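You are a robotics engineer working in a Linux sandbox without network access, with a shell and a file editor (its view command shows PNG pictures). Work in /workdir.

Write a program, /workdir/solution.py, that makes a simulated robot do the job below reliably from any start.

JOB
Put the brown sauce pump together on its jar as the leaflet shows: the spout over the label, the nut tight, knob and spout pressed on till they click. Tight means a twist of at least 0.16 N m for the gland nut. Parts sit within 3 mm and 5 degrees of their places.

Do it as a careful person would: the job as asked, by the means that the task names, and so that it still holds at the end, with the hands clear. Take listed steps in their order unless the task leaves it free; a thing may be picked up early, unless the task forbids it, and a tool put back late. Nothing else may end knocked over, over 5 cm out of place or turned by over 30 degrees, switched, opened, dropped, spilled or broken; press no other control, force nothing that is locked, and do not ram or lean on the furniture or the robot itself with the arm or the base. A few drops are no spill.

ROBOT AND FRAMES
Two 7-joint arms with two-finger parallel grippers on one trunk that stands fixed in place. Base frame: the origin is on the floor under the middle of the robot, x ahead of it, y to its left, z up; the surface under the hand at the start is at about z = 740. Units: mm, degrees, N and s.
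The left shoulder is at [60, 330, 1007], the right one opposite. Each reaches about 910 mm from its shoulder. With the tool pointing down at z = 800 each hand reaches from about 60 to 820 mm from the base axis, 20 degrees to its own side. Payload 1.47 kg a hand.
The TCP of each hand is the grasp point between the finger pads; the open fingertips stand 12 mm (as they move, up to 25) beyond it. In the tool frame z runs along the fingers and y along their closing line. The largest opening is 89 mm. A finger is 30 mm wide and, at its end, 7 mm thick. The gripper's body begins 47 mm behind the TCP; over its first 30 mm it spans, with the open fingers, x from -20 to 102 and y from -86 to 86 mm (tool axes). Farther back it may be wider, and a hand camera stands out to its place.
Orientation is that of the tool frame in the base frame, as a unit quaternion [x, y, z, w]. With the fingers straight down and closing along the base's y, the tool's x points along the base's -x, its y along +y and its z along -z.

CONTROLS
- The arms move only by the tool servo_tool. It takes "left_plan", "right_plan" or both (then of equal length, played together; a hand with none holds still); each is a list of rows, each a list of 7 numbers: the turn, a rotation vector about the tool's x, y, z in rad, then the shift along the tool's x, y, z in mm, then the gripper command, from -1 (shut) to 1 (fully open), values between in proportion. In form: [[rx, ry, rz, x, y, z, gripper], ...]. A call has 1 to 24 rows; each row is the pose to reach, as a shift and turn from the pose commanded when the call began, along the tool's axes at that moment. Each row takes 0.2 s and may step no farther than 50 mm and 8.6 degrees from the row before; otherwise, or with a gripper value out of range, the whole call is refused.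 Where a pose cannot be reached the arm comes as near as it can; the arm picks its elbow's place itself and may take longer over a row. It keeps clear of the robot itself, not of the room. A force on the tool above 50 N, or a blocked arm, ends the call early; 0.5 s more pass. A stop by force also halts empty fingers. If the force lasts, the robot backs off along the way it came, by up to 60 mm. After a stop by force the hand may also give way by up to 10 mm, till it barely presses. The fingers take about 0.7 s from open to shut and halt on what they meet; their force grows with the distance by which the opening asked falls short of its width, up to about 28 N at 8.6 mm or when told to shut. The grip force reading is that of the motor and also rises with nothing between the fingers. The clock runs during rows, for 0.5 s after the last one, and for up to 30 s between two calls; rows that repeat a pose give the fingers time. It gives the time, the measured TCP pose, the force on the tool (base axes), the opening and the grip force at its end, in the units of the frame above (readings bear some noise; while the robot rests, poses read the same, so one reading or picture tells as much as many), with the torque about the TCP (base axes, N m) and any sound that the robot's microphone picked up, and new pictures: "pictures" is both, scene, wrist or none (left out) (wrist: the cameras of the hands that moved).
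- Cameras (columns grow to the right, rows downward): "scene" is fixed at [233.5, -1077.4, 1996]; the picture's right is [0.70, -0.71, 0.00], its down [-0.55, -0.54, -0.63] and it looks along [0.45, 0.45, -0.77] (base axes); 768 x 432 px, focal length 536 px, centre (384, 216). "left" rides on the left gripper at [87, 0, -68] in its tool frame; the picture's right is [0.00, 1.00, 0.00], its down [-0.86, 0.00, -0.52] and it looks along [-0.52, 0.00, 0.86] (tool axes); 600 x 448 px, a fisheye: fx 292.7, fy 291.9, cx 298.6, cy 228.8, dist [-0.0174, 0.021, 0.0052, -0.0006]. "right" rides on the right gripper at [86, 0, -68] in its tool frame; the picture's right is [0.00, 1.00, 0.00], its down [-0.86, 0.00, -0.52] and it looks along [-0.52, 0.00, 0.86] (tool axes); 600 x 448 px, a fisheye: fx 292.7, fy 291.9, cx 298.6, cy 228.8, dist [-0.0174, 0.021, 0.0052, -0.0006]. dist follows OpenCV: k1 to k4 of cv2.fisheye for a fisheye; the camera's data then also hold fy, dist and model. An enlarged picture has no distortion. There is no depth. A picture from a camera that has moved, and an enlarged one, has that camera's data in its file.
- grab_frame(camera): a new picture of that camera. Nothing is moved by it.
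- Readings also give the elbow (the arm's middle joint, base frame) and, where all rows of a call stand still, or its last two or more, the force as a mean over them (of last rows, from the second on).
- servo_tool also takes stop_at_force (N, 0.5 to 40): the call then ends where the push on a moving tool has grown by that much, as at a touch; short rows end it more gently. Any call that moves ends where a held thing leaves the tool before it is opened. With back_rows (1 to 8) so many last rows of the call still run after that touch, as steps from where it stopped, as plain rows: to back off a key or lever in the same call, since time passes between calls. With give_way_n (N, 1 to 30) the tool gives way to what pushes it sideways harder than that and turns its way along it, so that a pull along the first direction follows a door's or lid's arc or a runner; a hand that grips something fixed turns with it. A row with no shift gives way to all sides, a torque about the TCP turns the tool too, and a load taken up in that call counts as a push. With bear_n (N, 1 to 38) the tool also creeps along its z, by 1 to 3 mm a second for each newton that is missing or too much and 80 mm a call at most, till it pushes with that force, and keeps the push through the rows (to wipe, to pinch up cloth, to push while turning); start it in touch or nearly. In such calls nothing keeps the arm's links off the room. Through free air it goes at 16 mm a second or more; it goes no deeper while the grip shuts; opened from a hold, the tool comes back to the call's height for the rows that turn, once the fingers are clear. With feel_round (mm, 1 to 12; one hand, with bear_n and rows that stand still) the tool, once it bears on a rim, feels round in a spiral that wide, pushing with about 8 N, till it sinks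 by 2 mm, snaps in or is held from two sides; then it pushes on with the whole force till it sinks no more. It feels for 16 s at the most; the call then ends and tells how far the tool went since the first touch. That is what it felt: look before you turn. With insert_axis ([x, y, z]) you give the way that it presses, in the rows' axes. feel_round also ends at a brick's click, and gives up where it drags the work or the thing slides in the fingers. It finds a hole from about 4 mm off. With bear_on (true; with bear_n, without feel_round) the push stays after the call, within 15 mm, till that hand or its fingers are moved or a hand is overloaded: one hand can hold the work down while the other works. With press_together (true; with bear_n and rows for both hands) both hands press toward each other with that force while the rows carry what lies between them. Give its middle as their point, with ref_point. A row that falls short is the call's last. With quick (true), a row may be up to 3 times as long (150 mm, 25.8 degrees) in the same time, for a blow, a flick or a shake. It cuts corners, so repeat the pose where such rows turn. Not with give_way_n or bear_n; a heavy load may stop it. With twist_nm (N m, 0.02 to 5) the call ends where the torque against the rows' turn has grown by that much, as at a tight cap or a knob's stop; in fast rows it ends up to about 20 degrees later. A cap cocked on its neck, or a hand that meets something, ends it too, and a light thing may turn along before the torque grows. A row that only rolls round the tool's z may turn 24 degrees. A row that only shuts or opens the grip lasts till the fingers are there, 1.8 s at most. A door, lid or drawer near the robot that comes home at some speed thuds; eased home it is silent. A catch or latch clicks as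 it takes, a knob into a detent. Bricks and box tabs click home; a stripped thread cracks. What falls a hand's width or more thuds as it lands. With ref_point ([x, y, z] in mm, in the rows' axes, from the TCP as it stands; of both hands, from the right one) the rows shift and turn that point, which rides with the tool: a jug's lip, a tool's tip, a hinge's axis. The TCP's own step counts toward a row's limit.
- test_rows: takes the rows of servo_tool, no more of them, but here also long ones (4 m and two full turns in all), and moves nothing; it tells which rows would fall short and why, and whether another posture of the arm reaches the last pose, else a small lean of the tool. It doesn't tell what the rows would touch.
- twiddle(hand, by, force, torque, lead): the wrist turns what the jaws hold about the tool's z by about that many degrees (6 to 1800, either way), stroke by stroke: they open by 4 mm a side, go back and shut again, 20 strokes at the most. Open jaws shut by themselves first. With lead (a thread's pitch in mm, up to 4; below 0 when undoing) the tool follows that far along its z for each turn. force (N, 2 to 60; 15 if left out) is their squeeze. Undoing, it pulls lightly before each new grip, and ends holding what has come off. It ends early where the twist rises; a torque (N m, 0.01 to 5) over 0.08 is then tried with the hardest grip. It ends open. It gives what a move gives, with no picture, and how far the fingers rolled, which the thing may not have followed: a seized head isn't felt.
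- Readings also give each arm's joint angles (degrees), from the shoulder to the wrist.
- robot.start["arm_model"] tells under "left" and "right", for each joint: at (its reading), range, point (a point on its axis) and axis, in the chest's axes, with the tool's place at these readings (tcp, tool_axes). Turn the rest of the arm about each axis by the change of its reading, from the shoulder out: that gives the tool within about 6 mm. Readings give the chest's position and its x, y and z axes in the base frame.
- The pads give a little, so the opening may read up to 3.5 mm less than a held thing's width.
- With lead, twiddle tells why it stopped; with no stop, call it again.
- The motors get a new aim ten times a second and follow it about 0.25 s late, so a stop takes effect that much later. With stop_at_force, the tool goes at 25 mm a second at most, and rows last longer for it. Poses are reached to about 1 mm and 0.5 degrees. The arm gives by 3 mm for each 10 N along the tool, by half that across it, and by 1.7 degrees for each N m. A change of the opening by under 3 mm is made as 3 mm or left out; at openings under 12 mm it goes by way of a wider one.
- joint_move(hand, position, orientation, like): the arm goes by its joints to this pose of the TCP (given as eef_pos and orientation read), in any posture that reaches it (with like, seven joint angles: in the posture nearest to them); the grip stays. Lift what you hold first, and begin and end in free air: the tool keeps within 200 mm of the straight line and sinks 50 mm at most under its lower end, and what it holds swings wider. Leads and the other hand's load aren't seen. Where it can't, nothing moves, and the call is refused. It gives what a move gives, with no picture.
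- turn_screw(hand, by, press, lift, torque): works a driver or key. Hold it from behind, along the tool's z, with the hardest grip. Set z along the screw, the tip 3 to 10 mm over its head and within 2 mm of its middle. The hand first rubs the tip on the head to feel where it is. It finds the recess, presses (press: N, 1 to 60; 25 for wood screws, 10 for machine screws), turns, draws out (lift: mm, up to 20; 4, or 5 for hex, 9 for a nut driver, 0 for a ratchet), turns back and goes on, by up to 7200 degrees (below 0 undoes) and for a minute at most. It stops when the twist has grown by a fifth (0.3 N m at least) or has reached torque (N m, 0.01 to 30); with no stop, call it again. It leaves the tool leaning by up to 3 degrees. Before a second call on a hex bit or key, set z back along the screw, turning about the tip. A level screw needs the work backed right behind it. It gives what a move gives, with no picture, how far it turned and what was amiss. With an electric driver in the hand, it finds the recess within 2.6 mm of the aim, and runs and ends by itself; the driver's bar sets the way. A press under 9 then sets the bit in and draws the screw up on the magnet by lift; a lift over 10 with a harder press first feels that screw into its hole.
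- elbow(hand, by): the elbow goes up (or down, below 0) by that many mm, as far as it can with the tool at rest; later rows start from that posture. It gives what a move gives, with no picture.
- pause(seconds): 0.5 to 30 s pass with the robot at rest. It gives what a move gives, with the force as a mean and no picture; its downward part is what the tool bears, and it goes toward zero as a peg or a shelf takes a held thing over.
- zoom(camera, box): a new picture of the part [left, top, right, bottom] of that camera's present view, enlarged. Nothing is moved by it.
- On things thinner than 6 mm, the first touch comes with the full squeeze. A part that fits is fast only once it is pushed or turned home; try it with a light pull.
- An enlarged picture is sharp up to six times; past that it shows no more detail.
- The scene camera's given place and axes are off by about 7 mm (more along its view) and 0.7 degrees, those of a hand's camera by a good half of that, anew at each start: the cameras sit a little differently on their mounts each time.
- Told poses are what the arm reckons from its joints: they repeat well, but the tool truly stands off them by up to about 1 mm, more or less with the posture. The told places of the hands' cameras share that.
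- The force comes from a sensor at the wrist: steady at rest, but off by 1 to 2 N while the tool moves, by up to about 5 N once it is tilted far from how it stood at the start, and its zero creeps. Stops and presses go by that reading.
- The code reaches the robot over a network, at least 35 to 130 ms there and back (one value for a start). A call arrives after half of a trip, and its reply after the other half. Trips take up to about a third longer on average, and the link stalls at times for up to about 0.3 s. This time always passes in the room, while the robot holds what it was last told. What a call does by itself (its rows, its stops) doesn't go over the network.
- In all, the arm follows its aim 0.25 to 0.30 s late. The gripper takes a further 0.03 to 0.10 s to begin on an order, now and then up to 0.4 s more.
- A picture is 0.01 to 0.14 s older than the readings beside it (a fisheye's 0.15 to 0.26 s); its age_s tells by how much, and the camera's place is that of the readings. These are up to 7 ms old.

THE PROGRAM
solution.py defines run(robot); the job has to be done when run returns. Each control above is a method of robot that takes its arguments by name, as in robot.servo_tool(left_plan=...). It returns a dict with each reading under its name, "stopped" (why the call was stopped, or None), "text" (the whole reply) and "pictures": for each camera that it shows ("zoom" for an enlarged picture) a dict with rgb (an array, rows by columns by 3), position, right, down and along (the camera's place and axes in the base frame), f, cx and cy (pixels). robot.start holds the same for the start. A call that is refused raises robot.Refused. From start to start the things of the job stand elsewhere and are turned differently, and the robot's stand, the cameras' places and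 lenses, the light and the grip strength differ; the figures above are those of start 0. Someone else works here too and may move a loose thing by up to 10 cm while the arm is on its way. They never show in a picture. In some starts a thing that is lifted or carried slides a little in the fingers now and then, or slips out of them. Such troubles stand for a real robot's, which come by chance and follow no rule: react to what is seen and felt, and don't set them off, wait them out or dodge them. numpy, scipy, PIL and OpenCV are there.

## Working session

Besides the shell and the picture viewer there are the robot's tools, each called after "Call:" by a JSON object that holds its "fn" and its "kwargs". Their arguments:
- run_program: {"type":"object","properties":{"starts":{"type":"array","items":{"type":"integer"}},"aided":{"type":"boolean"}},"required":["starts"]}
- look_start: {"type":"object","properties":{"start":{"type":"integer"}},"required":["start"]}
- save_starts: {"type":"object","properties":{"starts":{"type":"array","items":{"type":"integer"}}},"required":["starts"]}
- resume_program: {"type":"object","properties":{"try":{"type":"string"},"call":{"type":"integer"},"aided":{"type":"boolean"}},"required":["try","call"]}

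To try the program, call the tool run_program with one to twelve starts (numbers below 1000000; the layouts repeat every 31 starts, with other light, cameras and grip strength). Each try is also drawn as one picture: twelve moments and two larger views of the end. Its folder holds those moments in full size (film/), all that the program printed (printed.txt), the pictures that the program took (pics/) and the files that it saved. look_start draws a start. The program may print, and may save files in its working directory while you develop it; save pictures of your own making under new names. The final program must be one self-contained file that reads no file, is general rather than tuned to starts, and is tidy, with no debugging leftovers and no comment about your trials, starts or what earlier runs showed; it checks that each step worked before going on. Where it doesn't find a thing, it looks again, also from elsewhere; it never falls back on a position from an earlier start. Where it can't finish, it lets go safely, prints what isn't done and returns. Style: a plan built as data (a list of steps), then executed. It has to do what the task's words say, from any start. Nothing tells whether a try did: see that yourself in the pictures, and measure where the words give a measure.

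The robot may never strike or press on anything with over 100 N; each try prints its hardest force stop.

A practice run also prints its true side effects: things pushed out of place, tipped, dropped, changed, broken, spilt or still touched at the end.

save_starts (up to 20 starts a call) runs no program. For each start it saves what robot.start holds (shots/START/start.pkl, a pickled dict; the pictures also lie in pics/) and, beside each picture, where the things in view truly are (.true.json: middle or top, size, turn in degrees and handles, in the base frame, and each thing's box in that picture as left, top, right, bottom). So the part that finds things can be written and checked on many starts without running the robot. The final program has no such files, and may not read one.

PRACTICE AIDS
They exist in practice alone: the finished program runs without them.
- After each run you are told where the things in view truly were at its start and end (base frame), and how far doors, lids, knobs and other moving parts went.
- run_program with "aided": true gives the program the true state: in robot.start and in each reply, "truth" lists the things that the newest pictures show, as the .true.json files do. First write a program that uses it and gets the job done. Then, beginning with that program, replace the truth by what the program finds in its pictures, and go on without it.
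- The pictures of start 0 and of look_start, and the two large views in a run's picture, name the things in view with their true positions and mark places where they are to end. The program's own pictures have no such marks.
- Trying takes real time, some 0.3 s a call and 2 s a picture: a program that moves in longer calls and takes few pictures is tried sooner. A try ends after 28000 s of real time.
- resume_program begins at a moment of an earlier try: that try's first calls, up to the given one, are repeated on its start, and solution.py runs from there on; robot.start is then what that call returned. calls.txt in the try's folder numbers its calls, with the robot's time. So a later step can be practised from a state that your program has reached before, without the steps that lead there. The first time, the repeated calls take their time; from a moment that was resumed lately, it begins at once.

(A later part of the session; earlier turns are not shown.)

```bash
cd /workdir; cat dev/a_vision.py dev/b_hand.py
```

```text
from collections import namedtuple
from contextlib import suppress
from dataclasses import dataclass
from functools import cached_property
from itertools import product

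import cv2
import numpy as np
from scipy.optimize import least_squares
from scipy.spatial.transform import Rotation

UP = np.array([0.0, 0.0, 1.0])


# ---------------------------------------------------------------- geometry

class Pose:
    """A rigid placement: rotation matrix R and position p in mm."""

    def __init__(self, p=(0, 0, 0), R=None):
        self.p = np.array(p, float)
        self.R = np.eye(3) if R is None else np.array(R, float)

    def __mul__(self, other):
        return Pose(self(other.p), self.R @ other.R)

    def __call__(self, points):
        return np.asarray(points, float) @ self.R.T + self.p

    def inverse(self):
        return Pose(-self.R.T @ self.p, self.R.T)

    def shifted(self, by):
        return Pose(self.p + by, self.R)

    def nudged(self, step):
        """Shifted by step[:3] and turned about its own origin by step[3:] degrees."""
        return Pose(self.p + step[:3], turn(step[3:]) @ self.R)

    def step_to(self, other):
        """The step by which this pose is nudged to the other."""
        return np.r_[other.p - self.p, Rotation.from_matrix(other.R @ self.R.T).as_rotvec(degrees=True)]

    def distance(self, other):
        """The largest difference from another pose, in mm or degrees."""
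        return np.abs(self.step_to(other)).max()

    def turned_about(self, pivot, degrees):
        """Turned about a point that is given in its own frame."""
        return (self * Pose(pivot)).nudged([0, 0, 0, *degrees]) * Pose(pivot).inverse()

    def turned(self, yaws, pivot=(0, 0, 0)):
        """This pose turned by each of the yaws."""
        return [self.turned_about(pivot, [0, 0, yaw]) for yaw in yaws]

    @property
    def yaw(self):
        return np.degrees(np.arctan2(-self.R[0, 1], self.R[1, 1]))

    @property
    def tilt(self):
        return np.degrees(np.arccos(np.clip(self.R[2, 2], -1, 1)))


def turn(degrees):
    return Rotation.from_rotvec(np.asarray(degrees, float), degrees=True).as_matrix()


def upright(p, yaw=0.0):
    return Pose(p, turn([0, 0, yaw]))


def pointing_down(p, yaw=0.0):
    return Pose(p, turn([0, 0, yaw]) @ np.diag([-1.0, 1.0, -1.0]))


def leaning(p, yaw, lean):
    """A tool that points down and then leans about its closing line; a positive lean raises the camera."""
    return pointing_down(p, yaw) * Pose(R=turn([0, lean, 0]))


def wrap(angle, period=360.0):
    return (angle + period / 2) % period - period / 2


def unit(v):
    return v / (np.linalg.norm(v, axis=-1, keepdims=True) + 1e-12)


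def apart(a, b):
    """The level distance between two points."""
    return float(np.hypot(a[0] - b[0], a[1] - b[1]))


def fingertip(width):
    """How far the fingertips stand beyond the TCP: they swing on 55 mm links."""
    return np.sqrt(55.0 ** 2 - (width / 2 - 9.0) ** 2) - 29.5


# ---------------------------------------------------------------- shapes
# A shape gives the points and directions of the edges that it shows to an eye.

class Turned:
    """A solid of revolution. Its (radius, height) profile runs from the foot up and over the top."""

    def __init__(self, *profile, at=(0, 0, 0), plain=()):
        self.profile = np.array(profile, float)
        self.at = np.array(at, float)
        self.plain = plain
        self.section = np.zeros((4 * int(self.profile[:, 1].max()) + 9, 4 * int(self.profile[:, 0].max()) + 9), np.uint8)
        cv2.fillPoly(self.section, [np.round(self.profile * 4 + [0, 2]).astype(np.int32)], 1)
        self.section = cv2.erode(self.section, np.ones((3, 3), np.uint8))

    def edges(self, eye, spacing):
        eye = eye - self.at
        sides = np.roll(self.profile, -1, 0) - self.profile
        normals = unit(sides[:, ::-1] * [1, -1])
        points, directions = [], []
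        for i, (r, z) in enumerate(self.profile):
            if r > 0 and i not in self.plain:
                a = np.linspace(0, 2 * np.pi, max(12, int(2 * np.pi * r / spacing)), endpoint=False)
                radial = np.stack([np.cos(a), np.sin(a), 0 * a], 1)
                ring = r * radial + z * UP
                below, above = (((n[0] * radial + n[1] * UP) * (eye - ring)).sum(1) > 0 for n in normals[[i - 1, i]])
                shown = (below != above) | (below & above & (normals[i - 1] @ normals[i] < 0.65))
                points.append(ring[shown])
                directions.append(np.cross(UP, radial[shown]))
            if abs(sides[i, 0]) < 0.01 and sides[i, 1] > 4 and np.hypot(*eye[:2]) > 2 * r > 0:
                heights = np.arange(z + 1, z + sides[i, 1] - 0.9, spacing)[:, None]
                for sign in (1, -1):
                    a = np.arctan2(eye[1], eye[0]) + sign * np.arccos(r / np.hypot(*eye[:2]))
                    points.append([r * np.cos(a), r * np.sin(a), 0] + heights * UP)
                    directions.append(0 * heights + UP)
        return np.vstack(points) + self.at, np.vstack(directions)

    def contains(self, points):
        q = points - self.at
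        rows = np.clip(np.round(q[..., 2] * 4 + 2), 0, self.section.shape[0] - 1).astype(int)
        columns = np.clip(np.round(np.hypot(q[..., 0], q[..., 1]) * 4), 0, self.section.shape[1] - 1).astype(int)
        return self.section[rows, columns] > 0


class Block:
    """An upright box with round corners; with a wall's thickness, an open one with a round rim."""

    def __init__(self, half_x, half_y, corner, foot, top, wall=0.0):
        self.core = np.array([half_x - corner, half_y - corner, 0.0])
        self.corner, self.foot, self.top, self.wall = corner, foot, top, wall

    def outline(self, spacing):
        """Points round the box at height 0, and the outward direction at each."""
        bases, outward = [], []
        for along, across in (np.eye(3)[[0, 1]], np.eye(3)[[1, 0]]):
            steps = np.linspace(-1, 1, int(self.core @ along / spacing) + 2)[:, None] * self.core * along
            for sign in (1, -1):
                bases.append(steps + sign * self.core * across)
                outward.append(0 * steps + sign * across)
        a = np.radians([30, 60, 120, 150, 210, 240, 300, 330])
        outward.append(np.stack([np.cos(a), np.sin(a), 0 * a], 1))
        bases.append(np.sign(outward[-1]) * self.core)
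        return np.vstack(bases) + self.corner * np.vstack(outward), np.vstack(outward)

    def edges(self, eye, spacing):
        rim, outward = self.outline(spacing)
        directions = np.cross(UP, outward)
        facing = (unit(eye - rim) * outward).sum(1) > 0.15
        edges = [(rim[facing] + self.foot * UP, directions[facing])]
        if self.wall:
            bead = rim - self.wall / 2 * outward + (self.top - self.wall / 2) * UP
            sideways = unit(np.cross(directions, eye - bead))
            for flank in (sideways, -sideways):
                shown = flank[:, 2] > -0.3
                edges.append(((bead + self.wall / 2 * flank)[shown], directions[shown]))
        else:
            edges.append((rim + self.top * UP, directions))
        return (np.vstack(v) for v in zip(*edges))

    def outside(self, points):
        """How far points lie outside the box, seen from above."""
        return np.linalg.norm(np.maximum(np.abs(points[..., :2]) - self.core[:2], 0), axis=-1) - self.corner

    def contains(self, points):
        return (self.outside(points) < -0.4) & (points[..., 2] > self.foot) & (points[..., 2] < self.top - 0.4 - 2 * self.wall)


class Pipe:
    """A round tube along a chain of points."""

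    def __init__(self, radius, *path):
        self.radius, self.path = radius, np.array(path, float)

    def edges(self, eye, spacing):
        points, directions = [], []
        for a, b in zip(self.path, self.path[1:]):
            count = max(1, int(np.linalg.norm(b - a) / spacing))
            middles = a + (np.arange(count)[:, None] + 0.5) / count * (b - a)
            sideways = np.cross(unit(b - a), unit(eye - middles))
            clear = np.linalg.norm(sideways, axis=1) > 0.3
            for sign in (1, -1):
                points.append((middles + sign * self.radius * unit(sideways))[clear])
                directions.append((0 * middles + unit(b - a))[clear])
        return np.vstack(points), np.vstack(directions)

    def contains(self, points):
        inside = np.zeros(points.shape[:-1], bool)
        for a, b in zip(self.path, self.path[1:]):
            t = np.clip((points - a) @ (b - a) / ((b - a) @ (b - a)), 0, 1)
            inside |= np.linalg.norm(points - a - t[..., None] * (b - a), axis=-1) < self.radius - 0.4
        return inside


class Sphere:
    """A mirror ball. It shows its outline and, more plainly, the horizon."""

    def __init__(self, radius):
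        self.radius = radius

    def edges(self, eye, spacing):
        centre = self.radius * UP
        sight = unit(eye - centre)
        a = np.linspace(0, 2 * np.pi, 24, endpoint=False)[:, None]
        u = unit(np.cross(sight, [0.0, 1.0, 0.2]))
        outline = np.cos(a) * u + np.sin(a) * np.cross(sight, u)
        horizon = unit(sight + np.hstack([np.cos(a), np.sin(a), 0 * a - 0.07]))
        return (centre + self.radius * np.vstack([outline, horizon]),
                np.vstack([unit(np.roll(loop, -1, 0) - np.roll(loop, 1, 0)) for loop in (outline, horizon)]))

    def contains(self, points):
        return np.zeros(points.shape[:-1], bool)


def hidden(shapes, points, eye):
    """Which of the points the shapes hide from the eye."""
    steps = np.cumsum(np.linspace(0.6, 4.0, 60))[:, None, None]
    sight = points + steps * unit(eye - points)
    return np.any([shape.contains(sight).any(0) for shape in shapes], 0)


# ---------------------------------------------------------------- pictures

class View:
    """A hand camera's picture, with the pose of the tool and of the camera on it."""

    def __init__(self, picture, tool, mount, width):
        self.lens, self.tool, self.mount, self.width = picture, tool, mount, width
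        self.rgb = picture["rgb"]
        smooth = cv2.GaussianBlur(np.sqrt(self.rgb.astype(np.float32) + 6), (0, 0), 1.1)
        self.slopes = [cv2.Sobel(smooth, cv2.CV_32F, dx, 1 - dx, scale=1 / 8) for dx in (1, 0)]
        self.interest = np.ones(self.rgb.shape[:2], np.float32)
        self.grain = max(0.02, float(np.percentile(np.sqrt(sum(s ** 2 for s in self.slopes).sum(2)), 35)))

    @property
    def eye(self):
        return self.tool(self.mount.p)

    def pixels(self, points, mount=None):
        return project(self.lens, (self.tool * (mount or self.mount)).inverse()(points))

    def sample(self, image, pixels):
        flat = pixels.reshape(-1, 2).astype(np.float32)
        padded = np.resize(flat, (-(-len(flat) // 1000), 1000, 2))
        values = cv2.remap(image, padded, None, cv2.INTER_LINEAR)
        return values.reshape(padded.shape[0] * 1000, -1)[:len(flat)].reshape(*pixels.shape[:-1], -1)

    def contrast(self, pixels, normals):
        """The change of colour across and along edges, in units of the picture's grain."""
        du, dv = (self.sample(s, pixels) for s in self.slopes)
        nu, nv = normals[..., :1], normals[..., 1:]
        return (np.linalg.norm(du * nu + dv * nv, axis=-1) / self.grain,
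                np.linalg.norm(dv * nu - du * nv, axis=-1) / self.grain)

    def edge_field(self, blur):
        """The directions of the picture's edges as double angles, scaled from 0 to 1 by how plain they are."""
        smooth = cv2.GaussianBlur(np.sqrt(self.rgb.astype(np.float32) + 6), (0, 0), blur)
        du, dv = (cv2.Sobel(smooth, cv2.CV_32F, dx, 1 - dx, scale=2.5 * blur / 8) for dx in (1, 0))
        scale = self.interest / ((du * du + dv * dv).sum(2) + 1)
        return np.dstack([(du * du - dv * dv).sum(2) * scale, 2 * (du * dv).sum(2) * scale])

    def corners(self):
        """How strongly the picture changes in all directions round each pixel, from 0 to 1."""
        change = sum(cv2.cornerMinEigenVal(np.sqrt(plane.astype(np.float32) + 6), 9) for plane in cv2.split(self.rgb))
        return np.clip(change / 6, 0, 1) ** 0.4 * self.interest

    def discount(self, points, radius):
        """Makes a search pay little heed to what lies within some pixels of the points."""
        for pixel in self.pixels(points).astype(int).tolist():
            cv2.circle(self.interest, pixel, radius, 0.2, -1)

    def likeness(self, colour):
        """How like a colour each pixel is, from 0 to 1. Hue counts for much and brightness for little."""
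        mix = np.array([[1 / 3, 1 / 3, 1 / 3], [1, -1, 0], [0, -1, 1]]) / [[0.55], [0.15], [0.17]]
        gap = np.log((cv2.blur(self.rgb, (3, 3)) + 10.0) / (np.array(colour) + 10.0)) @ mix.T
        return np.exp(-(gap ** 2).sum(2) / 2).astype(np.float32)

    def normals(self, points, directions):
        """The pixels of edge points, the edges' normals there, and the pixels per mm."""
        pixels = self.pixels(points)
        along = unit(self.pixels(points + 0.1 * directions) - pixels)
        across = unit(np.cross(directions, points - self.eye))
        normals = along[..., ::-1] * [1, -1]
        return pixels, normals, np.abs(((self.pixels(points + across) - pixels) * normals).sum(-1)) + 1e-6

    def sees(self, points):
        """Which points lie in the picture, and not behind the gripper."""
        pixels = self.pixels(points)
        size = np.array(self.rgb.shape[1::-1])
        clear = ((pixels > 4) & (pixels < size - 5)).all(-1)
        eye, ray = self.mount.p, self.tool.inverse()(points) - self.mount.p
        clear &= unit(ray) @ self.mount.R[:, 2] > 0.48
        tip = fingertip(self.width)
        for x in (15.5, 8.0, 0.0, -8.0, -15.5):
            t = (x - eye[0]) / np.minimum(ray[..., 0], -1e-6)
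            y, z = np.abs(eye[1] + t * ray[..., 1]) - self.width / 2, eye[2] + t * ray[..., 2]
            finger = (y > -0.6) & (((y < 8) & (z < tip + 0.8)) | ((y < 15) & (z < tip - 7)))
            clear &= ~((t < 1) & (finger | ((y > -3) & (z < tip - 36)) | (z < -38)))
        return clear


def project(lens, points):
    """The pixels of points that are given in the camera's frame."""
    if lens.get("model") == "fisheye":
        radius = np.hypot(points[..., 0], points[..., 1]) + 1e-9
        angle = np.arctan2(radius, points[..., 2])
        scale = angle * np.polyval([*lens["dist"][::-1], 1.0], angle ** 2) / radius
    else:
        scale = 1 / np.maximum(points[..., 2], 1e-3)
    focal = [lens["f"], lens.get("fy", lens["f"])]
    return points[..., :2] * scale[..., None] * focal + [lens["cx"] - 0.5, lens["cy"] - 0.5]


def shown_edges(shapes, pose, view, spacing, screens=()):
    """The edges of a thing that a view shows, in the thing's frame. Screens are (shapes, pose) in the way."""
    eye = pose.inverse()(view.eye)
    points, directions = (np.vstack(v) for v in zip(*(shape.edges(eye, spacing) for shape in shapes)))
    keep = view.sees(pose(points)) & ~hidden(shapes, points, eye)
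    for screen, place in screens:
        keep &= ~hidden(screen, (place.inverse() * pose)(points), place.inverse()(view.eye))
    return points[keep], directions[keep]


def match_edges(shapes, pose, view, reach, screens=()):
    """Pairs each edge point of a thing with the best edge of the picture within reach (mm)."""
    points, directions = shown_edges(shapes, pose, view, 1.5, screens)
    if not len(points):
        return points, np.zeros((0, 2)), np.zeros((0, 2)), np.zeros(0), np.zeros(0)
    pixels, normals, scale = view.normals(pose(points), directions @ pose.R.T)
    span = np.maximum(reach * scale, 1.8)[:, None]
    steps = np.linspace(-1, 1, 2 * int(span.max() * 1.5) + 3)
    across, along = view.contrast(pixels[:, None] + (span * steps)[..., None] * normals[:, None], normals[:, None])
    peak = np.zeros(across.shape, bool)
    peak[:, 1:-1] = (across[:, 1:-1] >= across[:, :-2]) & (across[:, 1:-1] > across[:, 2:])
    merit = np.where(peak & (across > 2.5) & (across > 1.8 * along), np.sqrt(across) * np.exp(-steps ** 2), 0)
    best, rows = np.clip(merit.argmax(1), 1, len(steps) - 2), np.arange(len(points))
    a, b, c = (across[rows, best + k] for k in (-1, 0, 1))
    offset = steps[best] + np.clip((a - c) / np.minimum(2 * (a - 2 * b + c), -1e-6), -1, 1) * (steps[1] - steps[0])
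    weight = np.where(merit[rows, best] > 0, np.minimum(b / 8, 1.0), 0.0)
    return points, pixels + span * offset[:, None] * normals, normals, scale, weight


Fit = namedtuple("Fit", "pose support count")


def fit_edges(shapes, start, views, slack, reach=2.0, screens=(), pivot=(0, 0, 0), mount_slack=(0,) * 6):
    """Fits a thing's edges to the views. With mount_slack, it also corrects the camera's mount in them.

    A slack is the expected error of the six values of a pose, which turns about the pivot; zero holds a value fixed.
    The support is the share of the edges that were found.
    """
    slack = np.array([slack, mount_slack], float)
    free, pivot, mount = slack > 0, Pose(pivot), views[0].mount

    def placed(x):
        steps = np.zeros(slack.shape)
        steps[free] = x * slack[free]
        return (start * pivot).nudged(steps[0]) * pivot.inverse(), mount.nudged(steps[1])

    def misses(pose, camera, view, points, targets, normals, scale):
        return ((view.pixels(pose(points), camera) - targets) * normals).sum(1) / scale

    def residuals(x, matches, tolerance):
        poses, terms = placed(x), [x]
        for *match, weight in matches:
            miss = misses(*poses, *match) / tolerance
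            terms.append(np.sqrt(weight) * miss / np.sqrt(1 + miss ** 2 / 2))
        return np.concatenate(terms)

    x = np.zeros(free.sum())
    while True:
        pose, camera = placed(x)
        for view in views:
            view.mount = camera
        matches = [(view, *match_edges(shapes, pose, view, max(reach, 0.7), screens)) for view in views]
        if reach < 0.5:
            break
        x = least_squares(residuals, x, args=(matches, max(reach / 3, 0.2)), xtol=1e-4, ftol=1e-4, max_nfev=12).x
        reach *= 0.65
    found = np.concatenate([(np.abs(misses(pose, camera, *m[:-1])) < np.maximum(0.4, 0.7 / m[4])) & (m[5] > 0)
                            for m in matches])
    return Fit(pose, found.sum() / max(len(found), 15), len(found))


def sweep(thing, view, poses, radius, step, count=3, screens=()):
    """The likeliest places of a thing, shifted from one of the poses by up to radius, with their scores."""
    blur = max(0.55 * step * view.lens["f"] / np.linalg.norm(poses[0].p - view.eye), 1.0)
    field = view.edge_field(blur)
    likeness = view.likeness(thing.colour) if thing.colour else None
    tiles = int(radius / 40) + 1
    middles = (np.arange(tiles) + 0.5) / tiles * 2 * radius - radius
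    span = np.arange(-round(radius / tiles / step), round(radius / tiles / step) + 1) * step
    offsets = np.array([[x, y, 0] for x in span for y in span])
    results = []
    for pose in (pose.shifted([x, y, 0]) for x in middles for y in middles for pose in poses):
        points, directions = shown_edges(thing.shapes, pose, view, max(thing.radius / 6, 2.0), screens)
        if len(points) < 10:
            continue
        u, v = view.normals(pose(points), directions @ pose.R.T)[1].T
        along = view.sample(field, view.pixels(pose(points) + offsets[:, None]))
        scores = (along * np.stack([u * u - v * v, 2 * u * v], 1)).sum((1, 2)) / (len(points) + 10)
        patch = thing.coloured_at(pose)
        if patch is not None:
            scores *= 0.25 + 0.75 * view.sample(likeness, view.pixels(pose(patch) + offsets[:, None])).mean((1, 2))
        results += [(scores[k], pose.shifted(offsets[k])) for k in np.argsort(-scores)[:25]]
    best = []
    for score, pose in sorted(results, key=lambda result: -result[0]):
        if score > 0.08 and len(best) < count and all(thing.mismatch(pose, other) > 3 * step for _, other in best):
            best.append((score, pose))
    return best


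# ---------------------------------------------------------------- hands

class Setback(Exception):
    """Something has not worked out; the step may be tried again."""


class Hand:
    """One arm with its gripper and camera."""

    FULL_OPENING = 89.0
    CARRYING_STEP = 10.0  # mm a row
    LEANS = (-28, 75)     # how far it may lean close above the table
    POSTURE = [20, -20, -15, 120, -5, 78, -150]
    GIVE = np.array([0.15, 0.15, 0.3])  # mm for each N, along the tool's axes

    def __init__(self, robot, name):
        self.robot, self.name = robot, name
        self.side = 1 if name == "left" else -1
        self.shoulder = np.array([60.0, 330.0 * self.side, 1007.0])
        self.doubt = np.array([1, 1, 4, 0.5, 0.5, 0])  # what a fit has to allow for till the camera's mount is measured
        self.lens = robot.start["pictures"][name]
        self.part = self.hold = None  # what it holds, and that thing's pose in the tool's frame
        self.read(robot.start, 1.0)
        self.opening = self.FULL_OPENING if self.width > 85 else 0.0 if self.squeeze > 10 else self.width
        axes = np.stack([self.lens[k] for k in ("right", "down", "along")], 1)
        self.mount = self.pose.inverse() * Pose(self.lens["position"], Rotation.from_matrix(axes).as_matrix())

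    def read(self, reply, trust):
        """Takes a reply's readings, and draws the reckoned commanded pose toward them by the share trust."""
        self.reply = reply
        self.pose = Pose(reply[self.name + "_eef_pos"], Rotation.from_quat(reply[self.name + "_orientation"]).as_matrix())
        self.force = np.array(reply[self.name + "_force"], float)
        self.torque = np.array(reply[self.name + "_wrist_torque"], float)
        self.twisted = abs(reply[self.name + "_joint angles"][2]) > 45  # the upper arm has crept round
        self.width, self.squeeze = reply[self.name + "_grip_width"], reply[self.name + "_grip_force"]
        unloaded = self.pose * Pose(-self.GIVE * (self.force @ self.pose.R))
        aim = getattr(self, "aim", unloaded)
        self.aim = aim.nudged(aim.step_to(unloaded) * (trust if aim.distance(unloaded) < 2.5 else 1.0))
        return reply

    def heard(self, *sounds):
        return any(sound in line for line in self.reply["text"].splitlines() if "heard" in line for sound in sounds)

    def bearing(self, point):
        """The direction of a point from the shoulder."""
        return np.degrees(np.arctan2(point[1] - self.shoulder[1], point[0] - self.shoulder[0]))

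    def easy_yaw(self, point):
        """A yaw that the wrist reaches over a point, with the camera on the robot's side of it."""
        return self.side * max(20.0, self.side * self.bearing(point) + 25.0)

    def above(self, point, height):
        return pointing_down([*point[:2], height], self.easy_yaw(point))

    def winding(self, pose):
        """How far the wrist is turned from the middle of its range at a pose."""
        return wrap(pose.yaw - self.bearing(pose.p) - 168.0 * self.side)

    def yaw_of(self, pose):
        """A pose's yaw, counted through the range that the wrist turns in."""
        return self.winding(pose) + self.bearing(pose.p) + 168.0 * self.side

    def reach_left(self, pose):
        """How much farther from the shoulder the tool could stand."""
        wrist = pose([0, 0, -247]) - self.shoulder
        return 76.0 + np.sqrt(max(645.0 ** 2 - wrist[2] ** 2, 0.0)) - np.hypot(*wrist[:2])

    def within_reach(self, pose):
        return pose.shifted(unit((self.shoulder - pose.p) * [1, 1, 0]) * max(0.0, 12.0 - self.reach_left(pose)))

    def outline(self, opening):
        """Points on the fingers, their links, the camera and the wrist, in the tool's frame."""
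        fingers = [(x, side * (opening / 2 + y), z) for x in (-15, 0, 15) for side in (1, -1)
                   for y, z in ((0, fingertip(opening)), (7, fingertip(opening)), (22, -8), (41, -47))]
        body = [(x, y, z) for x, z in ((-20, -47), (20, -47), (60, -47), (102, -47), (-40, -110), (-45, -200)) for y in (-25, 0, 25)]
        return np.array(fingers + body)

    def hang(self, pose):
        """How far the hand and what it holds reach below the TCP at a pose."""
        points = np.vstack([self.outline(0), self.hold(self.part.points)]) if self.part else self.outline(0)
        return -(points @ pose.R[2]).min()

    @property
    def emptied(self):
        """Whether the fingers have closed farther than the held thing allows."""
        return bool(self.part) and self.width < self.part.width - 4

    def play(self, poses, **options):
        """Sends poses as rows, with the present opening."""
        grip = float(np.clip(2 * self.opening / self.FULL_OPENING - 1, -1, 1))
        for first in range(0, len(poses), 24):
            steps = [self.aim.inverse() * pose for pose in poses[first:first + 24]]
            rows = [[*Rotation.from_matrix(s.R).as_rotvec().tolist(), *s.p.tolist(), grip] for s in steps]
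            reply = self.robot.servo_tool(**{self.name + "_plan": rows}, **options)
            self.aim = poses[first + len(rows) - 1]
            self.read(reply, 1.0 if reply["stopped"] or "bear_n" in options or "give_way_n" in options else 0.35)
            if reply["stopped"]:
                break
            if "out of reach" in reply["text"] and self.aim.distance(poses[first + len(rows) - 1]) > 1:
                raise Setback(f"the {self.name} arm does not reach that far")
        return reply

    def line(self, start, end, step, swing):
        """The poses along a straight line, turning the way that the wrist's range allows."""
        spin = self.yaw_of(end) - self.yaw_of(start)
        lean = Rotation.from_matrix((turn([0, 0, spin]) @ start.R).T @ end.R).as_rotvec(degrees=True)
        count = int(max(np.linalg.norm(end.p - start.p) / step, (abs(spin) + np.linalg.norm(lean)) / swing)) + 1
        return [Pose(start.p + (end.p - start.p) * t, turn([0, 0, spin * t]) @ start.R @ turn(lean * t))
                for t in np.arange(1, count + 1) / count]

    def move(self, *targets, step=40.0, swing=7.5, **options):
        """Goes through the targets; True if it got there. A stop that the options don't ask for is a setback."""
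        if self.part:
            step, swing = min(step, self.CARRYING_STEP), min(swing, 5.0)
        poses = [pose for a, b in zip((self.aim, *targets), targets) for pose in self.line(a, b, step, swing)]
        stopped = self.play(poses, **options)["stopped"]
        if self.emptied:
            raise Setback(f"the {self.part.name} has slipped out of the fingers")
        if stopped and not options:
            raise Setback(f"the {self.name} arm was stopped: {stopped}")
        return not stopped

    def shift(self, by, **options):
        return self.move(self.aim.shifted(by), **options)

    def travel(self, target, height):
        """Goes up to at least this height, across, and down to the target."""
        height = max(height, min(self.aim.p[2], target.p[2]))
        self.move(*(self.within_reach(pose.shifted(UP * max(height - pose.p[2], 0))) for pose in (self.aim, target)), target)

    def settle(self, target, tolerance=0.35):
        """Goes to a pose and corrects till the readings agree with it."""
        self.move(target, step=10)
        for _ in range(6):
            if apart(self.pose.p, target.p) < tolerance:
                break
            self.move(target)

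    def unwind(self, target):
        """Goes to a pose by the joints, into the posture from which the wrist turns freely."""
        self.read(self.robot.joint_move(hand=self.name, position=target.p.tolist(), like=self.POSTURE,
                                        orientation=Rotation.from_matrix(target.R).as_quat().tolist()), 1.0)

    def open_to(self, opening):
        self.opening = opening
        return self.play([self.aim])

    def rest(self, seconds=0.5):
        return self.read(self.robot.pause(seconds=seconds), 0.0)

    def look(self, point=None, radius=None):
        """A picture at rest: the whole view, or enlarged to show a ball of this radius round the point."""
        self.rest()
        if point is None:
            picture = self.robot.grab_frame(camera=self.name)["pictures"][self.name]
        else:
            seen = (self.pose * self.mount).inverse()(point)
            half = int(np.clip(radius * self.lens["f"] / np.linalg.norm(seen), 50, 150))
            size = np.array(self.lens["rgb"].shape[1::-1])
            u, v = np.clip(project(self.lens, seen), half, size - half).astype(int).tolist()
            picture = self.robot.zoom(camera=self.name, box=[u - half, v - half, u + half, v + half])["pictures"]["zoom"]
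        return View(picture, self.pose, self.mount, self.width)
```

```bash
cd /workdir; cat dev/c_things.py
```

```text
# ---------------------------------------------------------------- the things of the job

TABLE = 740.0
FALLEN = 28.0  # a thing that tilts more than this no longer stands


def ring(radius, height):
    a = np.radians(np.arange(0, 360, 45))
    return np.stack([radius * np.cos(a), radius * np.sin(a), height + 0 * a], 1)


@dataclass(frozen=True, eq=False)
class Thing:
    """A thing in its own frame: the origin is under its middle, and z is up as the leaflet shows it."""

    name: str
    shapes: tuple
    radius: float
    height: float
    colour: tuple = None        # its colour ...
    patch: np.ndarray = None    # ... at these points where it stands
    flank: np.ndarray = None    # ... and at these where it has fallen over
    period: float = 0.0         # the turn after which it looks the same; 0 if it is round
    wobble: float = 0.0         # how far it may lean where it is kept, in degrees
    support: float = 0.6        # the share of its edges that a true sighting shows
    width: float = 0.0          # the opening at which it is held
    tips: tuple = (0, 0, 0)     # where the fingertips come to
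    soft: bool = False
    rests: tuple = (0,)         # the tilts at which it can come to rest
    waist: float = 0.0          # the height at which it is taken when it has fallen over
    holes: tuple = ()           # a board's holes and pegs

    @property
    def opening(self):
        """How far the fingers open to take it and to let it go."""
        return max(2 * self.radius if self.soft else self.width, 12) + 16

    @cached_property
    def points(self):
        """Points all over it."""
        eyes = 900 * np.vstack([np.eye(3), -np.eye(3)]) + 5
        return np.vstack([[0, 0, 0]] + [tuple(shape.edges(eye, 5.0))[0] for shape in self.shapes for eye in eyes])

    @cached_property
    def marks(self):
        """The points at which a picture of it shows corners."""
        if not isinstance(self.shapes[0], Block):
            return self.points
        beyond = np.abs(self.points[1:, :2]) > self.shapes[0].core[:2] + 0.1
        return np.vstack([self.points[1:][beyond[:, 0] == beyond[:, 1]], *(ring(8, 0) + hole for hole in self.holes)])

    @cached_property
    def middle(self):
        return (self.points.min(0) + self.points.max(0)) / 2

    @cached_property
    def size(self):
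        """The radius of the ball round its middle that holds it."""
        return np.linalg.norm(self.points - self.middle, axis=1).max()

    def gap(self, points):
        """How far points, given in its frame, lie from it."""
        shape = self.shapes[0]
        level = shape.outside(points) if isinstance(shape, Block) else np.hypot(*(points - self.middle).T[:2]) - self.radius
        return np.maximum(level, np.abs(points[:, 2] - self.height / 2) - self.height / 2)

    def coloured_at(self, pose):
        """The points that show its colour in a pose, if there are any."""
        return self.patch if pose.tilt < FALLEN else self.flank

    def belied(self, pose, view):
        """Whether a view lacks its colour where a pose would put it. Things without a flank vary too much."""
        points = self.coloured_at(pose)
        if self.flank is None or points is None:
            return False
        return view.sample(view.likeness(self.colour), view.pixels(pose(points))).mean() < 0.1

    def mismatch(self, one, other):
        """How far its foot or its top moves between two poses."""
        ends = [[0, 0, 0], [0, 0, self.height]]
        return np.linalg.norm(one(ends) - other(ends), axis=1).max()

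    def resting(self, point):
        """All poses in which it can rest with its middle over a point of a level surface."""
        poses = []
        for tilt in self.rests:
            tilted = Pose(R=turn([0, tilt, 0]))
            pose = tilted.shifted(point - [*tilted(self.middle)[:2], tilted(self.points)[:, 2].min()])
            count = int(np.clip(1.1 * self.size, 24, 60)) if tilt % 180 or self.period else 1
            poses += pose.turned(np.arange(count) * 360 / count, self.middle)
        return poses


SPOUT_PATH = ([(0, 0, 27.6)] + [(0, 13.6 * (np.cos(a) - 1), 57.4 + 13.6 * np.sin(a)) for a in np.radians([0, 22, 45, 68, 90])]
              + [(0, -49.9 - 14.2 * np.sin(a), 56.8 + 14.2 * np.cos(a)) for a in np.radians([0, 23, 47, 70])] + [(0, -68, 48.5)])

PEG_BOARD = Thing("peg board", (Block(110, 140, 9, 0, 20),), 178, 20, (87, 111, 127), ring(95, 20), period=180,
                  holes=((55, 0, 20), (55, 0, 35), (55, 90, 20), (-55, 101, 20)))
DRYING_BOARD = Thing("drying board", (Block(110, 140, 9, 0, 20),), 178, 20, (87, 111, 127), ring(95, 20), period=180,
                     holes=((50, -90, 20), (-50, -100, 20)))
JAR = Thing("jar", (Block(52.5, 67.5, 8.5, 1, 95, 4.8),), 86, 95, (184, 167, 129), ring(35, 94), period=180, support=0.45, width=5)
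LID = Thing("lid", (Block(54, 69, 9, 8.4, 11.2), Turned((16, 11.2), (19.7, 11.2), (18.8, 28), (16, 28), at=(0, 22, 0)),
                    Turned((6, 11.2), (10.3, 11.2), (10.3, 23.8), (6, 23.8), at=(0, -40, 0))),
            88, 28, (152, 144, 125), ring(48, 11.2), period=360, support=0.5, width=40, tips=(0, 22, 14))
SEAL = Thing("seal", (Turned((13.4, 0), (15.5, 0), (15.5, 8.4), (18.6, 8.4), (18.6, 10.5), (13.4, 10.5)),),
             18.6, 10.5, (181, 82, 70), ring(16, 10.5), ring(16, 5), support=0.75, width=16.5, tips=(0, 0, 6), soft=True, rests=(0, 180), waist=5)
BARREL = Thing("barrel", (Turned((4, 0), (11.2, 0), (12.7, 2), (12.7, 100.3), (18.1, 100.3), (18.1, 103.1), (12.7, 103.1),
                                 (12.7, 115), (9.6, 115), (9.6, 4)),),
               18.1, 115, (16, 15, 12), ring(4, 115), support=0.55, width=25, tips=(0, 0, 104.8), rests=(0, 87), waist=60)
BALL = Thing("ball", (Sphere(7),), 7, 14, (110, 98, 80), ring(2.5, 13), ring(2.5, 13), support=0.65, width=14, tips=(0, 0, 3.5))
SPRING = Thing("spring", (Turned((7.3, 1), (8.8, 1), (8.8, 59), (7.3, 59)),), 9, 60, support=0.65, width=18, tips=(0, 0, 41), rests=(0, 90), waist=30)
PLUNGER = Thing("plunger", (Turned((0, 0), (9.05, 0), (9.05, 13.2), (5, 13.2), (5, 97.4), (3.8, 99), (0, 99)),),
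                9, 99, (238, 235, 208), flank=ring(5, 6.5), wobble=2.0, support=0.65, width=10, tips=(0, 0, 78), rests=(0, 93), waist=55)
GUIDE = Thing("rod guide", (Turned((5.55, 0), (9.1, 0), (9.1, 7.2), (12.85, 7.2), (12.85, 15.55), (5.55, 15.55)),),
              12.85, 15.55, (238, 235, 208), ring(9, 15.55), ring(8, 11), support=0.75, width=25.6, tips=(0, 0, 8), rests=(0, 62, 90, 180), waist=11)
NUT = Thing("gland nut", (Turned((20, 0), (24.8, 0), (24.8, 37), (24.2, 37), (24.2, 40), (6, 40), (6, 36), (20, 36), plain=(3,)),),
            25, 40, (54, 52, 46), ring(16, 40), width=49.4, tips=(0, 0, 24), rests=(0, 90, 180), waist=20)
KNOB = Thing("knob", (Turned((5, 0), (11, 0), (11, 12), (18.95, 14.5), (18.95, 22.8), (17, 26), (10, 27.5), (0, 28), (0, 15)),),
             19, 28, (112, 67, 43), ring(10, 27), ring(10, 18), support=0.75, width=37.8, tips=(0, 0, 13), rests=(0, 62, 90, 180), waist=18.5)
SPOUT = Thing("spout", (Turned((0, 0), (5.6, 0), (5.6, 10.4), (9.5, 10.4), (9.5, 26.6), (5, 27.6), (0, 27.6), plain=(5,)),
                        Pipe(5, *SPOUT_PATH)),
              45, 76, period=360, wobble=2.0, support=0.65, width=10, tips=(0, -3, 54), rests=(-96, 96), waist=46)

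# Where the boards' pegs and holes hold the parts, in the boards' frames.
HOMES = {
    LID: (DRYING_BOARD, Pose([20, 45, 20])),
    BALL: (DRYING_BOARD, Pose([50, -90, 27])),
    SEAL: (PEG_BOARD, Pose([-70, -100, 20])),
    GUIDE: (PEG_BOARD, Pose([0, -100, 20])),
    KNOB: (PEG_BOARD, Pose([68, -95, 20])),
    NUT: (PEG_BOARD, Pose([-50, -25, 20])),
    SPRING: (PEG_BOARD, Pose([55, 0, 20])),
    PLUNGER: (PEG_BOARD, Pose([55, 90, 6])),
    SPOUT: (PEG_BOARD, Pose([-55, 101, 11.5], turn([9, 0, 0]))),
}
```

```bash
cd /workdir; sed -n 1,380p dev/d_job.py
```

```text
# ---------------------------------------------------------------- the job

WORK_SPOT = np.array([395.0, 35.0, TABLE])
JAR_YAW = -90.0  # the label faces the robot
ENTERED = 4.5    # a part that has come this far past a rim is inside it
ATTEMPTS = 6

# The offsets by which a part feels round for its opening. The aim is least sure along the camera's view, which is x.
PROBES = sorted((np.array([0.6 * (i + j % 2 / 2), 0.52 * j, 0]) for i in range(-4, 5) for j in range(-3, 4)),
                key=lambda offset: np.hypot(offset[0], 1.6 * offset[1]))[:25]


@dataclass(frozen=True)
class Fitting:
    """How a part goes in. Points are those of its foot, in the frame of the host that is named with them."""

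    part: Thing
    gates: tuple        # (host, point) for each rim that it has to pass, from the top down
    drop: float = 0.0   # how far above its seat it is let go
    click: bool = False
    sighting: tuple = (0, 0, 45)  # from the first gate to where it is held for aiming


class Job:
    def __init__(self, robot):
        self.robot = robot
        self.left, self.right = Hand(robot, "left"), Hand(robot, "right")
        self.poses = {}    # where each thing was last known to be
        self.astray = {}   # the parts that may lie anyhow, with the point at which they were let go or lost
        self.built = []    # the jar and what has been put on it
        self.depth = None  # the x of the table's near edge and of the leaflet's foot
        self.setbacks = 0  # in the present step; choices vary more with each

    # ---- room to move

    def skyline(self, hand, target):
        """The height at which a hand, with what it holds, passes over everything on its way to a pose."""
        top = max([pose(thing.points)[:, 2].max() for thing, pose in self.poses.items() if thing is not hand.part] + [860.0])
        return top + 22.0 + max(hand.hang(hand.aim), hand.hang(target))

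    def floor(self, points):
        """The height of the table, board or lid under each point."""
        levels = np.full(len(points), TABLE)
        for thing in (PEG_BOARD, DRYING_BOARD, *self.built[1:2]):
            pose, plate = self.poses[thing], thing.shapes[0]
            levels[plate.outside(pose.inverse()(points)) < 1.5] = pose.p[2] + plate.top
        return levels

    def room(self, points, *ignored):
        """The least distance from the points to the known things and to the leaflet, which leans away."""
        gaps = [(self.depth[1] + (points[:, 2] - TABLE) / 3 - points[:, 0]).min()]
        for thing, pose in self.poses.items():
            if thing not in ignored:
                gaps.append(thing.gap(pose.inverse()(points)).min())
        return min(gaps)

    def travel(self, hand, target):
        hand.travel(target, self.skyline(hand, target))

    def park(self, hand):
        place = hand.above([380, 340 * hand.side], 1050)
        if hand.aim.distance(place) > 10:
            self.travel(hand, place)
        if hand.twisted:
            with suppress(self.robot.Refused):
                hand.unwind(place)

    def take_turn(self, hand):
        """Gives one hand the room."""
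        self.park(self.right if hand is self.left else self.left)
        if hand.twisted:
            self.park(hand)
        return hand

    def hand_for(self, point):
        return self.take_turn(self.left if point[1] > 60 else self.right)

    def hover(self, hand, pose):
        """Goes to a pose for looking, or as much higher as the things below ask for."""
        pose = hand.within_reach(pose)
        while self.room(pose(hand.outline(hand.opening)), hand.part) < 15:
            pose = hand.within_reach(pose.shifted(10 * UP))
        self.travel(hand, pose)

    # ---- finding things

    def screens(self, thing, hand):
        """What may hide a thing from a hand's camera."""
        others = [(other.shapes, self.poses[other]) for other in self.built if other is not thing]
        return others + ([(hand.part.shapes, hand.pose * hand.hold)] if hand.part else [])

    def note(self, thing, pose):
        """Records a thing's pose; what rides on it goes along."""
        riders = [part for part, (board, _) in HOMES.items() if board is thing and part not in self.built]
        if thing in self.built[:2]:
            riders = self.built
        change = pose * self.poses[thing].inverse()
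        for rider in riders:
            self.poses[rider] = change * self.poses[rider]
        self.poses[thing] = pose
        self.astray.pop(thing, None)

    def recognise(self, hand, thing, guess):
        """The pose of a thing near the guess, from a close look where the hand stands; None if it isn't there."""
        view = hand.look(guess([0, 0, thing.height / 2]), max(thing.radius, thing.height / 2) + 25)
        screens = self.screens(thing, hand)
        yaws = np.arange(-8, 9, 2) if thing.period else [0]
        slack = hand.doubt + [2, 2, 1 if thing.radius > 50 else 0, thing.wobble, thing.wobble, 2 if thing.period else 0]
        fits = [fit_edges(thing.shapes, pose, [view], slack, (2.2 if thing.period else 1.6) + hand.doubt[2] / 3, screens)
                for _, pose in sweep(thing, view, guess.turned(yaws), 20, 1.5 if thing.period else 1.0, 2, screens)]
        fits = [fit for fit in fits if fit.support >= thing.support and not thing.belied(fit.pose, view)]
        best = max(fits, key=lambda fit: fit.support - 0.02 * min(apart(fit.pose.p, guess.p), 5), default=None)
        return best.pose if best else None

    def inspect(self, hand, thing, guess):
        yaw = guess.yaw - 90 if thing is SPOUT else hand.easy_yaw(guess.p)
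        height = max(guess.p[2] + thing.height + 80, 885, self.skyline(hand, pointing_down(guess.p)) if hand.part else 0)
        self.hover(hand, pointing_down([*guess.p[:2], height], yaw) * Pose([-20, 0, 0]))
        return self.recognise(hand, thing, guess)

    def candidates(self, hand, thing):
        """Likely poses of a thing: where it was, and then what views of the surroundings suggest."""
        yield self.poses[thing]
        for shift in ([-40, 0, 0], [-40, 90 * hand.side, 0], [-120, -50 * hand.side, 0]):
            last = self.poses[thing]
            self.hover(hand, hand.above(last.p + shift, 1060))
            view = hand.look()
            yaws = np.arange(-45, 46, 4) if thing.period else [0]
            for _, pose in sweep(thing, view, last.turned(yaws), 140, np.clip(thing.radius / 10, 1.5, 5), 2, self.screens(thing, hand)):
                yield pose

    def find(self, hand, thing):
        for guess in self.candidates(hand, thing):
            pose = self.inspect(hand, thing, guess)
            if pose:
                self.note(thing, pose)
                return pose
        raise Setback(f"the {thing.name} is not to be seen")

    def survey(self):
        """Finds the boards, the jar and the barrel from above."""
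        shift = np.r_[np.random.uniform(-40, 40, 2), 0] if self.poses else np.zeros(3)
        views = {}
        for hand, y in ((self.left, 330), (self.right, -160)):
            hand.opening = hand.FULL_OPENING
            hand.unwind(pointing_down(shift + [500, y, 1130], 10 * hand.side))
            views[hand] = hand.look()
        board_yaws = np.arange(-135, -44, 3)
        self.poses = {}
        for thing, hands, middle, radius, yaws, step in (
                (DRYING_BOARD, [self.left], [640, 310], 200, board_yaws, 6),
                (PEG_BOARD, [self.right], [630, -160], 200, board_yaws, 6),
                (JAR, [self.left, self.right], [630, 80], 200, np.arange(0, 180, 5), 5),
                (BARREL, [self.left], [470, 400], 230, [0], 2.5)):
            found = [result for hand in hands for result in sweep(thing, views[hand], Pose([*middle, TABLE]).turned(yaws), radius, step, 1)]
            if not found:
                raise Setback(f"the {thing.name} is not to be seen")
            self.poses[thing] = max(found, key=lambda result: result[0])[1]
        for part, (board, home) in HOMES.items():
            self.poses[part] = self.poses[board] * home
        self.depth = self.poses[DRYING_BOARD].p[0] + np.array([-430.0, 175.0])

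    def true_camera(self, thing):
        """Measures how a camera sits on its hand, by looking at a round thing from five sides."""
        hand = self.hand_for(self.poses[thing].p)
        hand.opening = hand.FULL_OPENING
        told, level = hand.mount, self.poses[thing].p[2]
        start = self.poses[thing] = upright([*self.find(hand, thing).p[:2], level])
        top = UP * thing.height
        views, spots, x = [], [], np.zeros(8)

        def residuals(x):
            misses = [(view.pixels(start.p + top + [*x[6:], 0], told.nudged(x[:6])) - spot)
                      * np.linalg.norm(view.eye - start.p - top) / view.lens["f"] for view, spot in zip(views, spots)]
            return np.r_[np.concatenate(misses) / 0.4, x[:6] / MOUNT_SLACK]

        for turned, height, sideways in ((0, 140, 0), (0, 40, 0), (90, 100, 60), (180, 140, 0), (180, 40, 0)):
            place = start.shifted([*x[6:], 0])
            tool = pointing_down(place.p + top + UP * height, hand.easy_yaw(place.p) + turned * hand.side)
            hand.move(hand.within_reach(tool * Pose([0, sideways, 0])))
            view = hand.look(place.p + top, 40)
            view.mount = told.nudged(x[:6])
            found = sweep(thing, view, [place], 22, 1.0, 1)
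            if not found:
                raise Setback(f"the {thing.name} is no longer in its place")
            views.append(view)
            spots.append(view.pixels(found[0][1].p + top))
            x = least_squares(residuals, x).x
        views[0].mount = told.nudged(x[:6])
        fit = fit_edges(thing.shapes, start.shifted([*x[6:], 0]), views, [2, 2, 0, 0, 0, 0], 1.2, mount_slack=MOUNT_SLACK)
        if fit.support < thing.support or np.abs(residuals(x)[:-6]).max() > 5:
            raise Setback(f"the views of the {thing.name} don't agree")
        hand.mount, hand.doubt, self.poses[thing] = views[0].mount, np.zeros(6), fit.pose

    # ---- parts that are not where they were

    def overview(self, point):
        hand = self.hand_for(point)
        hand.opening = hand.FULL_OPENING
        self.hover(hand, hand.above(point, 1050))
        return hand.look()

    def see_board(self, board):
        """Measures anew where a board lies."""
        last = self.poses[board]
        view = self.overview(last.p)
        for _, pose in sweep(board, view, last.turned(range(-45, 46, 3)), 120, 5, 1):
            fit = fit_edges(board.shapes, pose, [view], [5, 5, 0, 0, 0, 3], 6)
            if fit.support > board.support:
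                self.note(board, fit.pose)

    def leads(self, view, part):
        """Where a view shows something that is not accounted for and might be the part, the likeliest first."""
        for thing, pose in self.poses.items():
            if thing is not part:
                view.discount(pose(thing.points), 3)
                view.discount(pose(thing.marks), 9)
        span = np.arange(-220, 221, 4.0)
        grid = np.array([[x, y, 0] for x in span for y in span]) + [*view.eye[:2], 0]
        grid = grid[(max(self.depth[0], 210) < grid[:, 0]) & (grid[:, 0] < self.depth[1])]
        grid[:, 2] = self.floor(grid)
        jar = self.poses[JAR].inverse()
        grid = grid[view.sees(grid) & ~hidden(JAR.shapes, jar(grid), jar(view.eye))]
        strengths, leads = view.sample(view.corners(), view.pixels(grid))[:, 0], []
        for _ in range(5):
            k = strengths.argmax()
            slope = (view.eye - grid[k]) * [1, 1, 0] / (view.eye - grid[k])[2]
            rests = [pose.shifted(slope * (pose(part.middle) - grid[k])[2]) for pose in part.resting(grid[k])]
            for score, pose in sweep(part, view, rests, part.size + 4, np.clip(part.size / 15, 1.5, 4), 1):
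                leads.append((score * strengths[k], pose(part.middle)))
            strengths[np.linalg.norm(grid - grid[k], axis=1) < max(part.size, 20)] = 0
        return sorted(leads, key=lambda lead: -lead[0])

    def examine(self, part, point, expected):
        """The pose of a part near a point, however it lies, from four close views; None if it isn't there."""
        hand = self.hand_for(point)
        hand.opening = hand.FULL_OPENING
        levels = np.unique(self.floor(point + np.vstack([ring(0.7 * part.size, 0), [0, 0, 0]])))
        views = []
        for turned in (0, 20, 80, 100):
            tool = pointing_down(point + UP * (95 + 0.6 * part.height), hand.easy_yaw(point) + turned * hand.side)
            self.hover(hand, tool * Pose([-20, 0, 0]))
            views.append(hand.look(point, part.size + 25))
        screens, spin, options = self.screens(part, hand), 0 if part is BALL else 6, []

        def refine(pose, views, rise, lean, reach=2.5):
            return fit_edges(part.shapes, pose, views, [3, 3, rise, lean, lean, spin], reach, screens, part.middle)

        for order in (views, views[::-1]):
            starts = [pose for pose in expected if apart(pose(part.middle), point) < 25 and order is views]
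            for level in levels:
                rests = part.resting(np.r_[point[:2], level])
                starts += [pose for _, pose in sweep(part, order[0], rests, 20, max(part.size / 45, 1.5), 3, screens)]
            for pose in starts:
                options.append((0.0, refine(pose, views, 0, 0)))
                if part is not BALL:
                    fit = refine(refine(refine(pose, order[:1], 1, 6).pose, order[:2], 6, 6, 3.0).pose, views, 6, 6)
                    points = fit.pose(part.points)
                    options.append((0.05 + 0.01 * min(abs((points[:, 2] - self.floor(points)).min()), 10), fit))
        for _, fit in sorted(options, key=lambda option: option[1].count * (0.3 + option[0] - option[1].support)):
            if fit.support > 0.62 * part.support and not all(part.belied(fit.pose, view) for view in views):
                return fit.pose
        return None

    def places_to_try(self, part, start, expected):
        """Where a part may have got to from a point: a place that it fits into, or whatever views of the table suggest."""
        if part in self.astray:
            yield from (pose(part.middle) for pose in expected if apart(pose(part.middle), start) < 30)
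        weaker = []
        for station in [start] + sorted(product((380, 600), (-330, -110, 130, 380)), key=lambda s: apart(s, start)):
            leads = self.leads(self.overview(station), part)
            yield from (point for merit, point in leads[:2] if merit > 0.1)
            weaker += leads
        yield from (point for _, point in sorted(weaker, key=lambda lead: -lead[0])[:16])

    def search(self, part):
        """Finds a part that has fallen or has been moved."""
        start = self.astray.get(part, self.poses[part].p)
        expected, tried = [self.poses[part], self.seat(part)], []
        for point in self.places_to_try(part, start, expected):
            if all(apart(point, other) > 12 for other in tried):
                tried.append(point)
                with suppress(Setback):
                    if pose := self.examine(part, point, expected):
                        return pose
        raise Setback(f"the {part.name} is not to be seen")

    def locate(self, part):
        """Looks for a loose part: where it was, where its board has got to, and then everywhere."""
        def in_place():
            hand = self.hand_for(self.poses[part].p)
            hand.opening = part.opening
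            return self.inspect(hand, part, self.poses[part])

        pose = None if part in self.astray else in_place()
        if not pose:
            for board in (DRYING_BOARD, PEG_BOARD):
                self.see_board(board)
            self.find(self.hand_for(self.poses[JAR].p), self.base)
            pose = None if part in self.astray else in_place()
        self.note(part, pose or self.search(part))
        return self.poses[part]

    # ---- the jar

    def jar_route(self, jar):
        """The poses by which the jar slides out from between the boards, to a spot where it can be turned."""
        rim = JAR.shapes[0].outline(10.0)[0] @ jar.R.T
        spots = [WORK_SPOT + [x, y, 0] for x in range(-20, 41, 10) for y in range(-80, 121, 10)]
        spot = max(spots, key=lambda p: min(self.room(p[None], JAR) - JAR.radius, 25) - 0.1 * apart(p, WORK_SPOT))
        bends = [(jar.p + spot) / 2 + [x, y, 0] for x in (-30, 0, 30) for y in range(-90, 91, 15)]

        def merit(bend):
            way = np.r_[np.linspace(jar.p, bend, 8)[1:], np.linspace(bend, spot, 8)]
            return min(self.room((way[:, None] + rim).reshape(-1, 3), JAR), 15) - 0.02 * apart(bend, (jar.p + spot) / 2)

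        return [Pose(p, jar.R) for p in (max(bends, key=merit), spot)]

    def slide_jar(self, route, spins):
        """Takes the jar by a wall, slides it along the route and turns it by one of the spins."""
        jar, options = self.poses[JAR], []
        for hand in (self.left, self.right):
            for wall, yaw in (([50, 0], 90), ([-50, 0], 90), ([0, 65], 0), ([0, -65], 0)):
                for grip in (jar * pointing_down([*wall, 90], yaw + flip) for flip in (0, 180)):
                    for spin in spins:
                        swept = hand.bearing(route[-1].p) - hand.bearing(jar.p)
                        extent = max(abs(hand.winding(grip) + turned) for turned in (0, -swept, spin - swept))
                        merit = min(hand.reach_left(grip), 60) - 0.05 * extent - 3 * max(extent - 125, 0)
                        options.append((merit, hand, jar.inverse() * grip, spin))
        _, hand, grip, spin = max(options, key=lambda option: option[0])
        self.take_turn(hand)
        hand.opening = 30
        jar = self.find(hand, JAR)
        self.close_on(hand, JAR, jar * grip, 40)
        way = [pose * grip for pose in (jar, *route)]
        way += [route[-1].nudged([0, 0, 0, 0, 0, spin * share]) * grip for share in np.linspace(0, 1, 13)[1:]]
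        hand.move(*(pose.shifted(UP) for pose in way), step=15, swing=5)
        self.let_go(hand, 40)

    def shows_label(self, hand):
        """Whether the label is on the jar's side toward the robot."""
        jar = self.poses[JAR]
        self.hover(hand, hand.above(jar([0, -95, 0]), TABLE + 160))
        view = hand.look(jar([0, -67, 50]), 70)

        def brightness(xs, zs):
            points = np.array([[x, -67.3, z] for x in xs for z in zs])
            return np.median(view.sample(view.rgb, view.pixels(jar(points))).sum(1))

        return brightness(range(-25, 26, 5), range(35, 66, 5)) < 0.7 * brightness(range(-35, 36, 5), (10, 14, 82, 86))

    def bring_jar(self):
        """Stands the jar where both hands reach it, with its label toward the robot."""
        for _ in range(6):
            hand = self.hand_for(self.poses[JAR].p)
            hand.opening = hand.FULL_OPENING
            jar = self.find(hand, JAR)
            spin = wrap(JAR_YAW - jar.yaw, 180)
            jar = self.poses[JAR] = upright(jar.p, JAR_YAW - spin)
            route = self.jar_route(jar)
            if apart(jar.p, route[-1].p) > 25 or abs(spin) > 10:
                self.slide_jar(route, [spin])
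                continue
            labelled = self.shows_label(hand)
            if self.find(hand, JAR).distance(jar) > 6:
                continue
            if labelled:
                self.built = [JAR]
                return
            self.slide_jar(route[-1:], [spin + 180, spin - 180])
        raise Setback("the jar does not stand with its label to the front")

    # ---- taking and letting go

    def ease(self, hand, part, tool):
        """How well a hand can take a part at a pose: within its reach, and clear of the other things."""
        outline = np.vstack([tool(hand.outline(part.opening)), tool(hand.outline(part.width))])
        room = self.room(outline, part, PEG_BOARD, DRYING_BOARD, LID)
```

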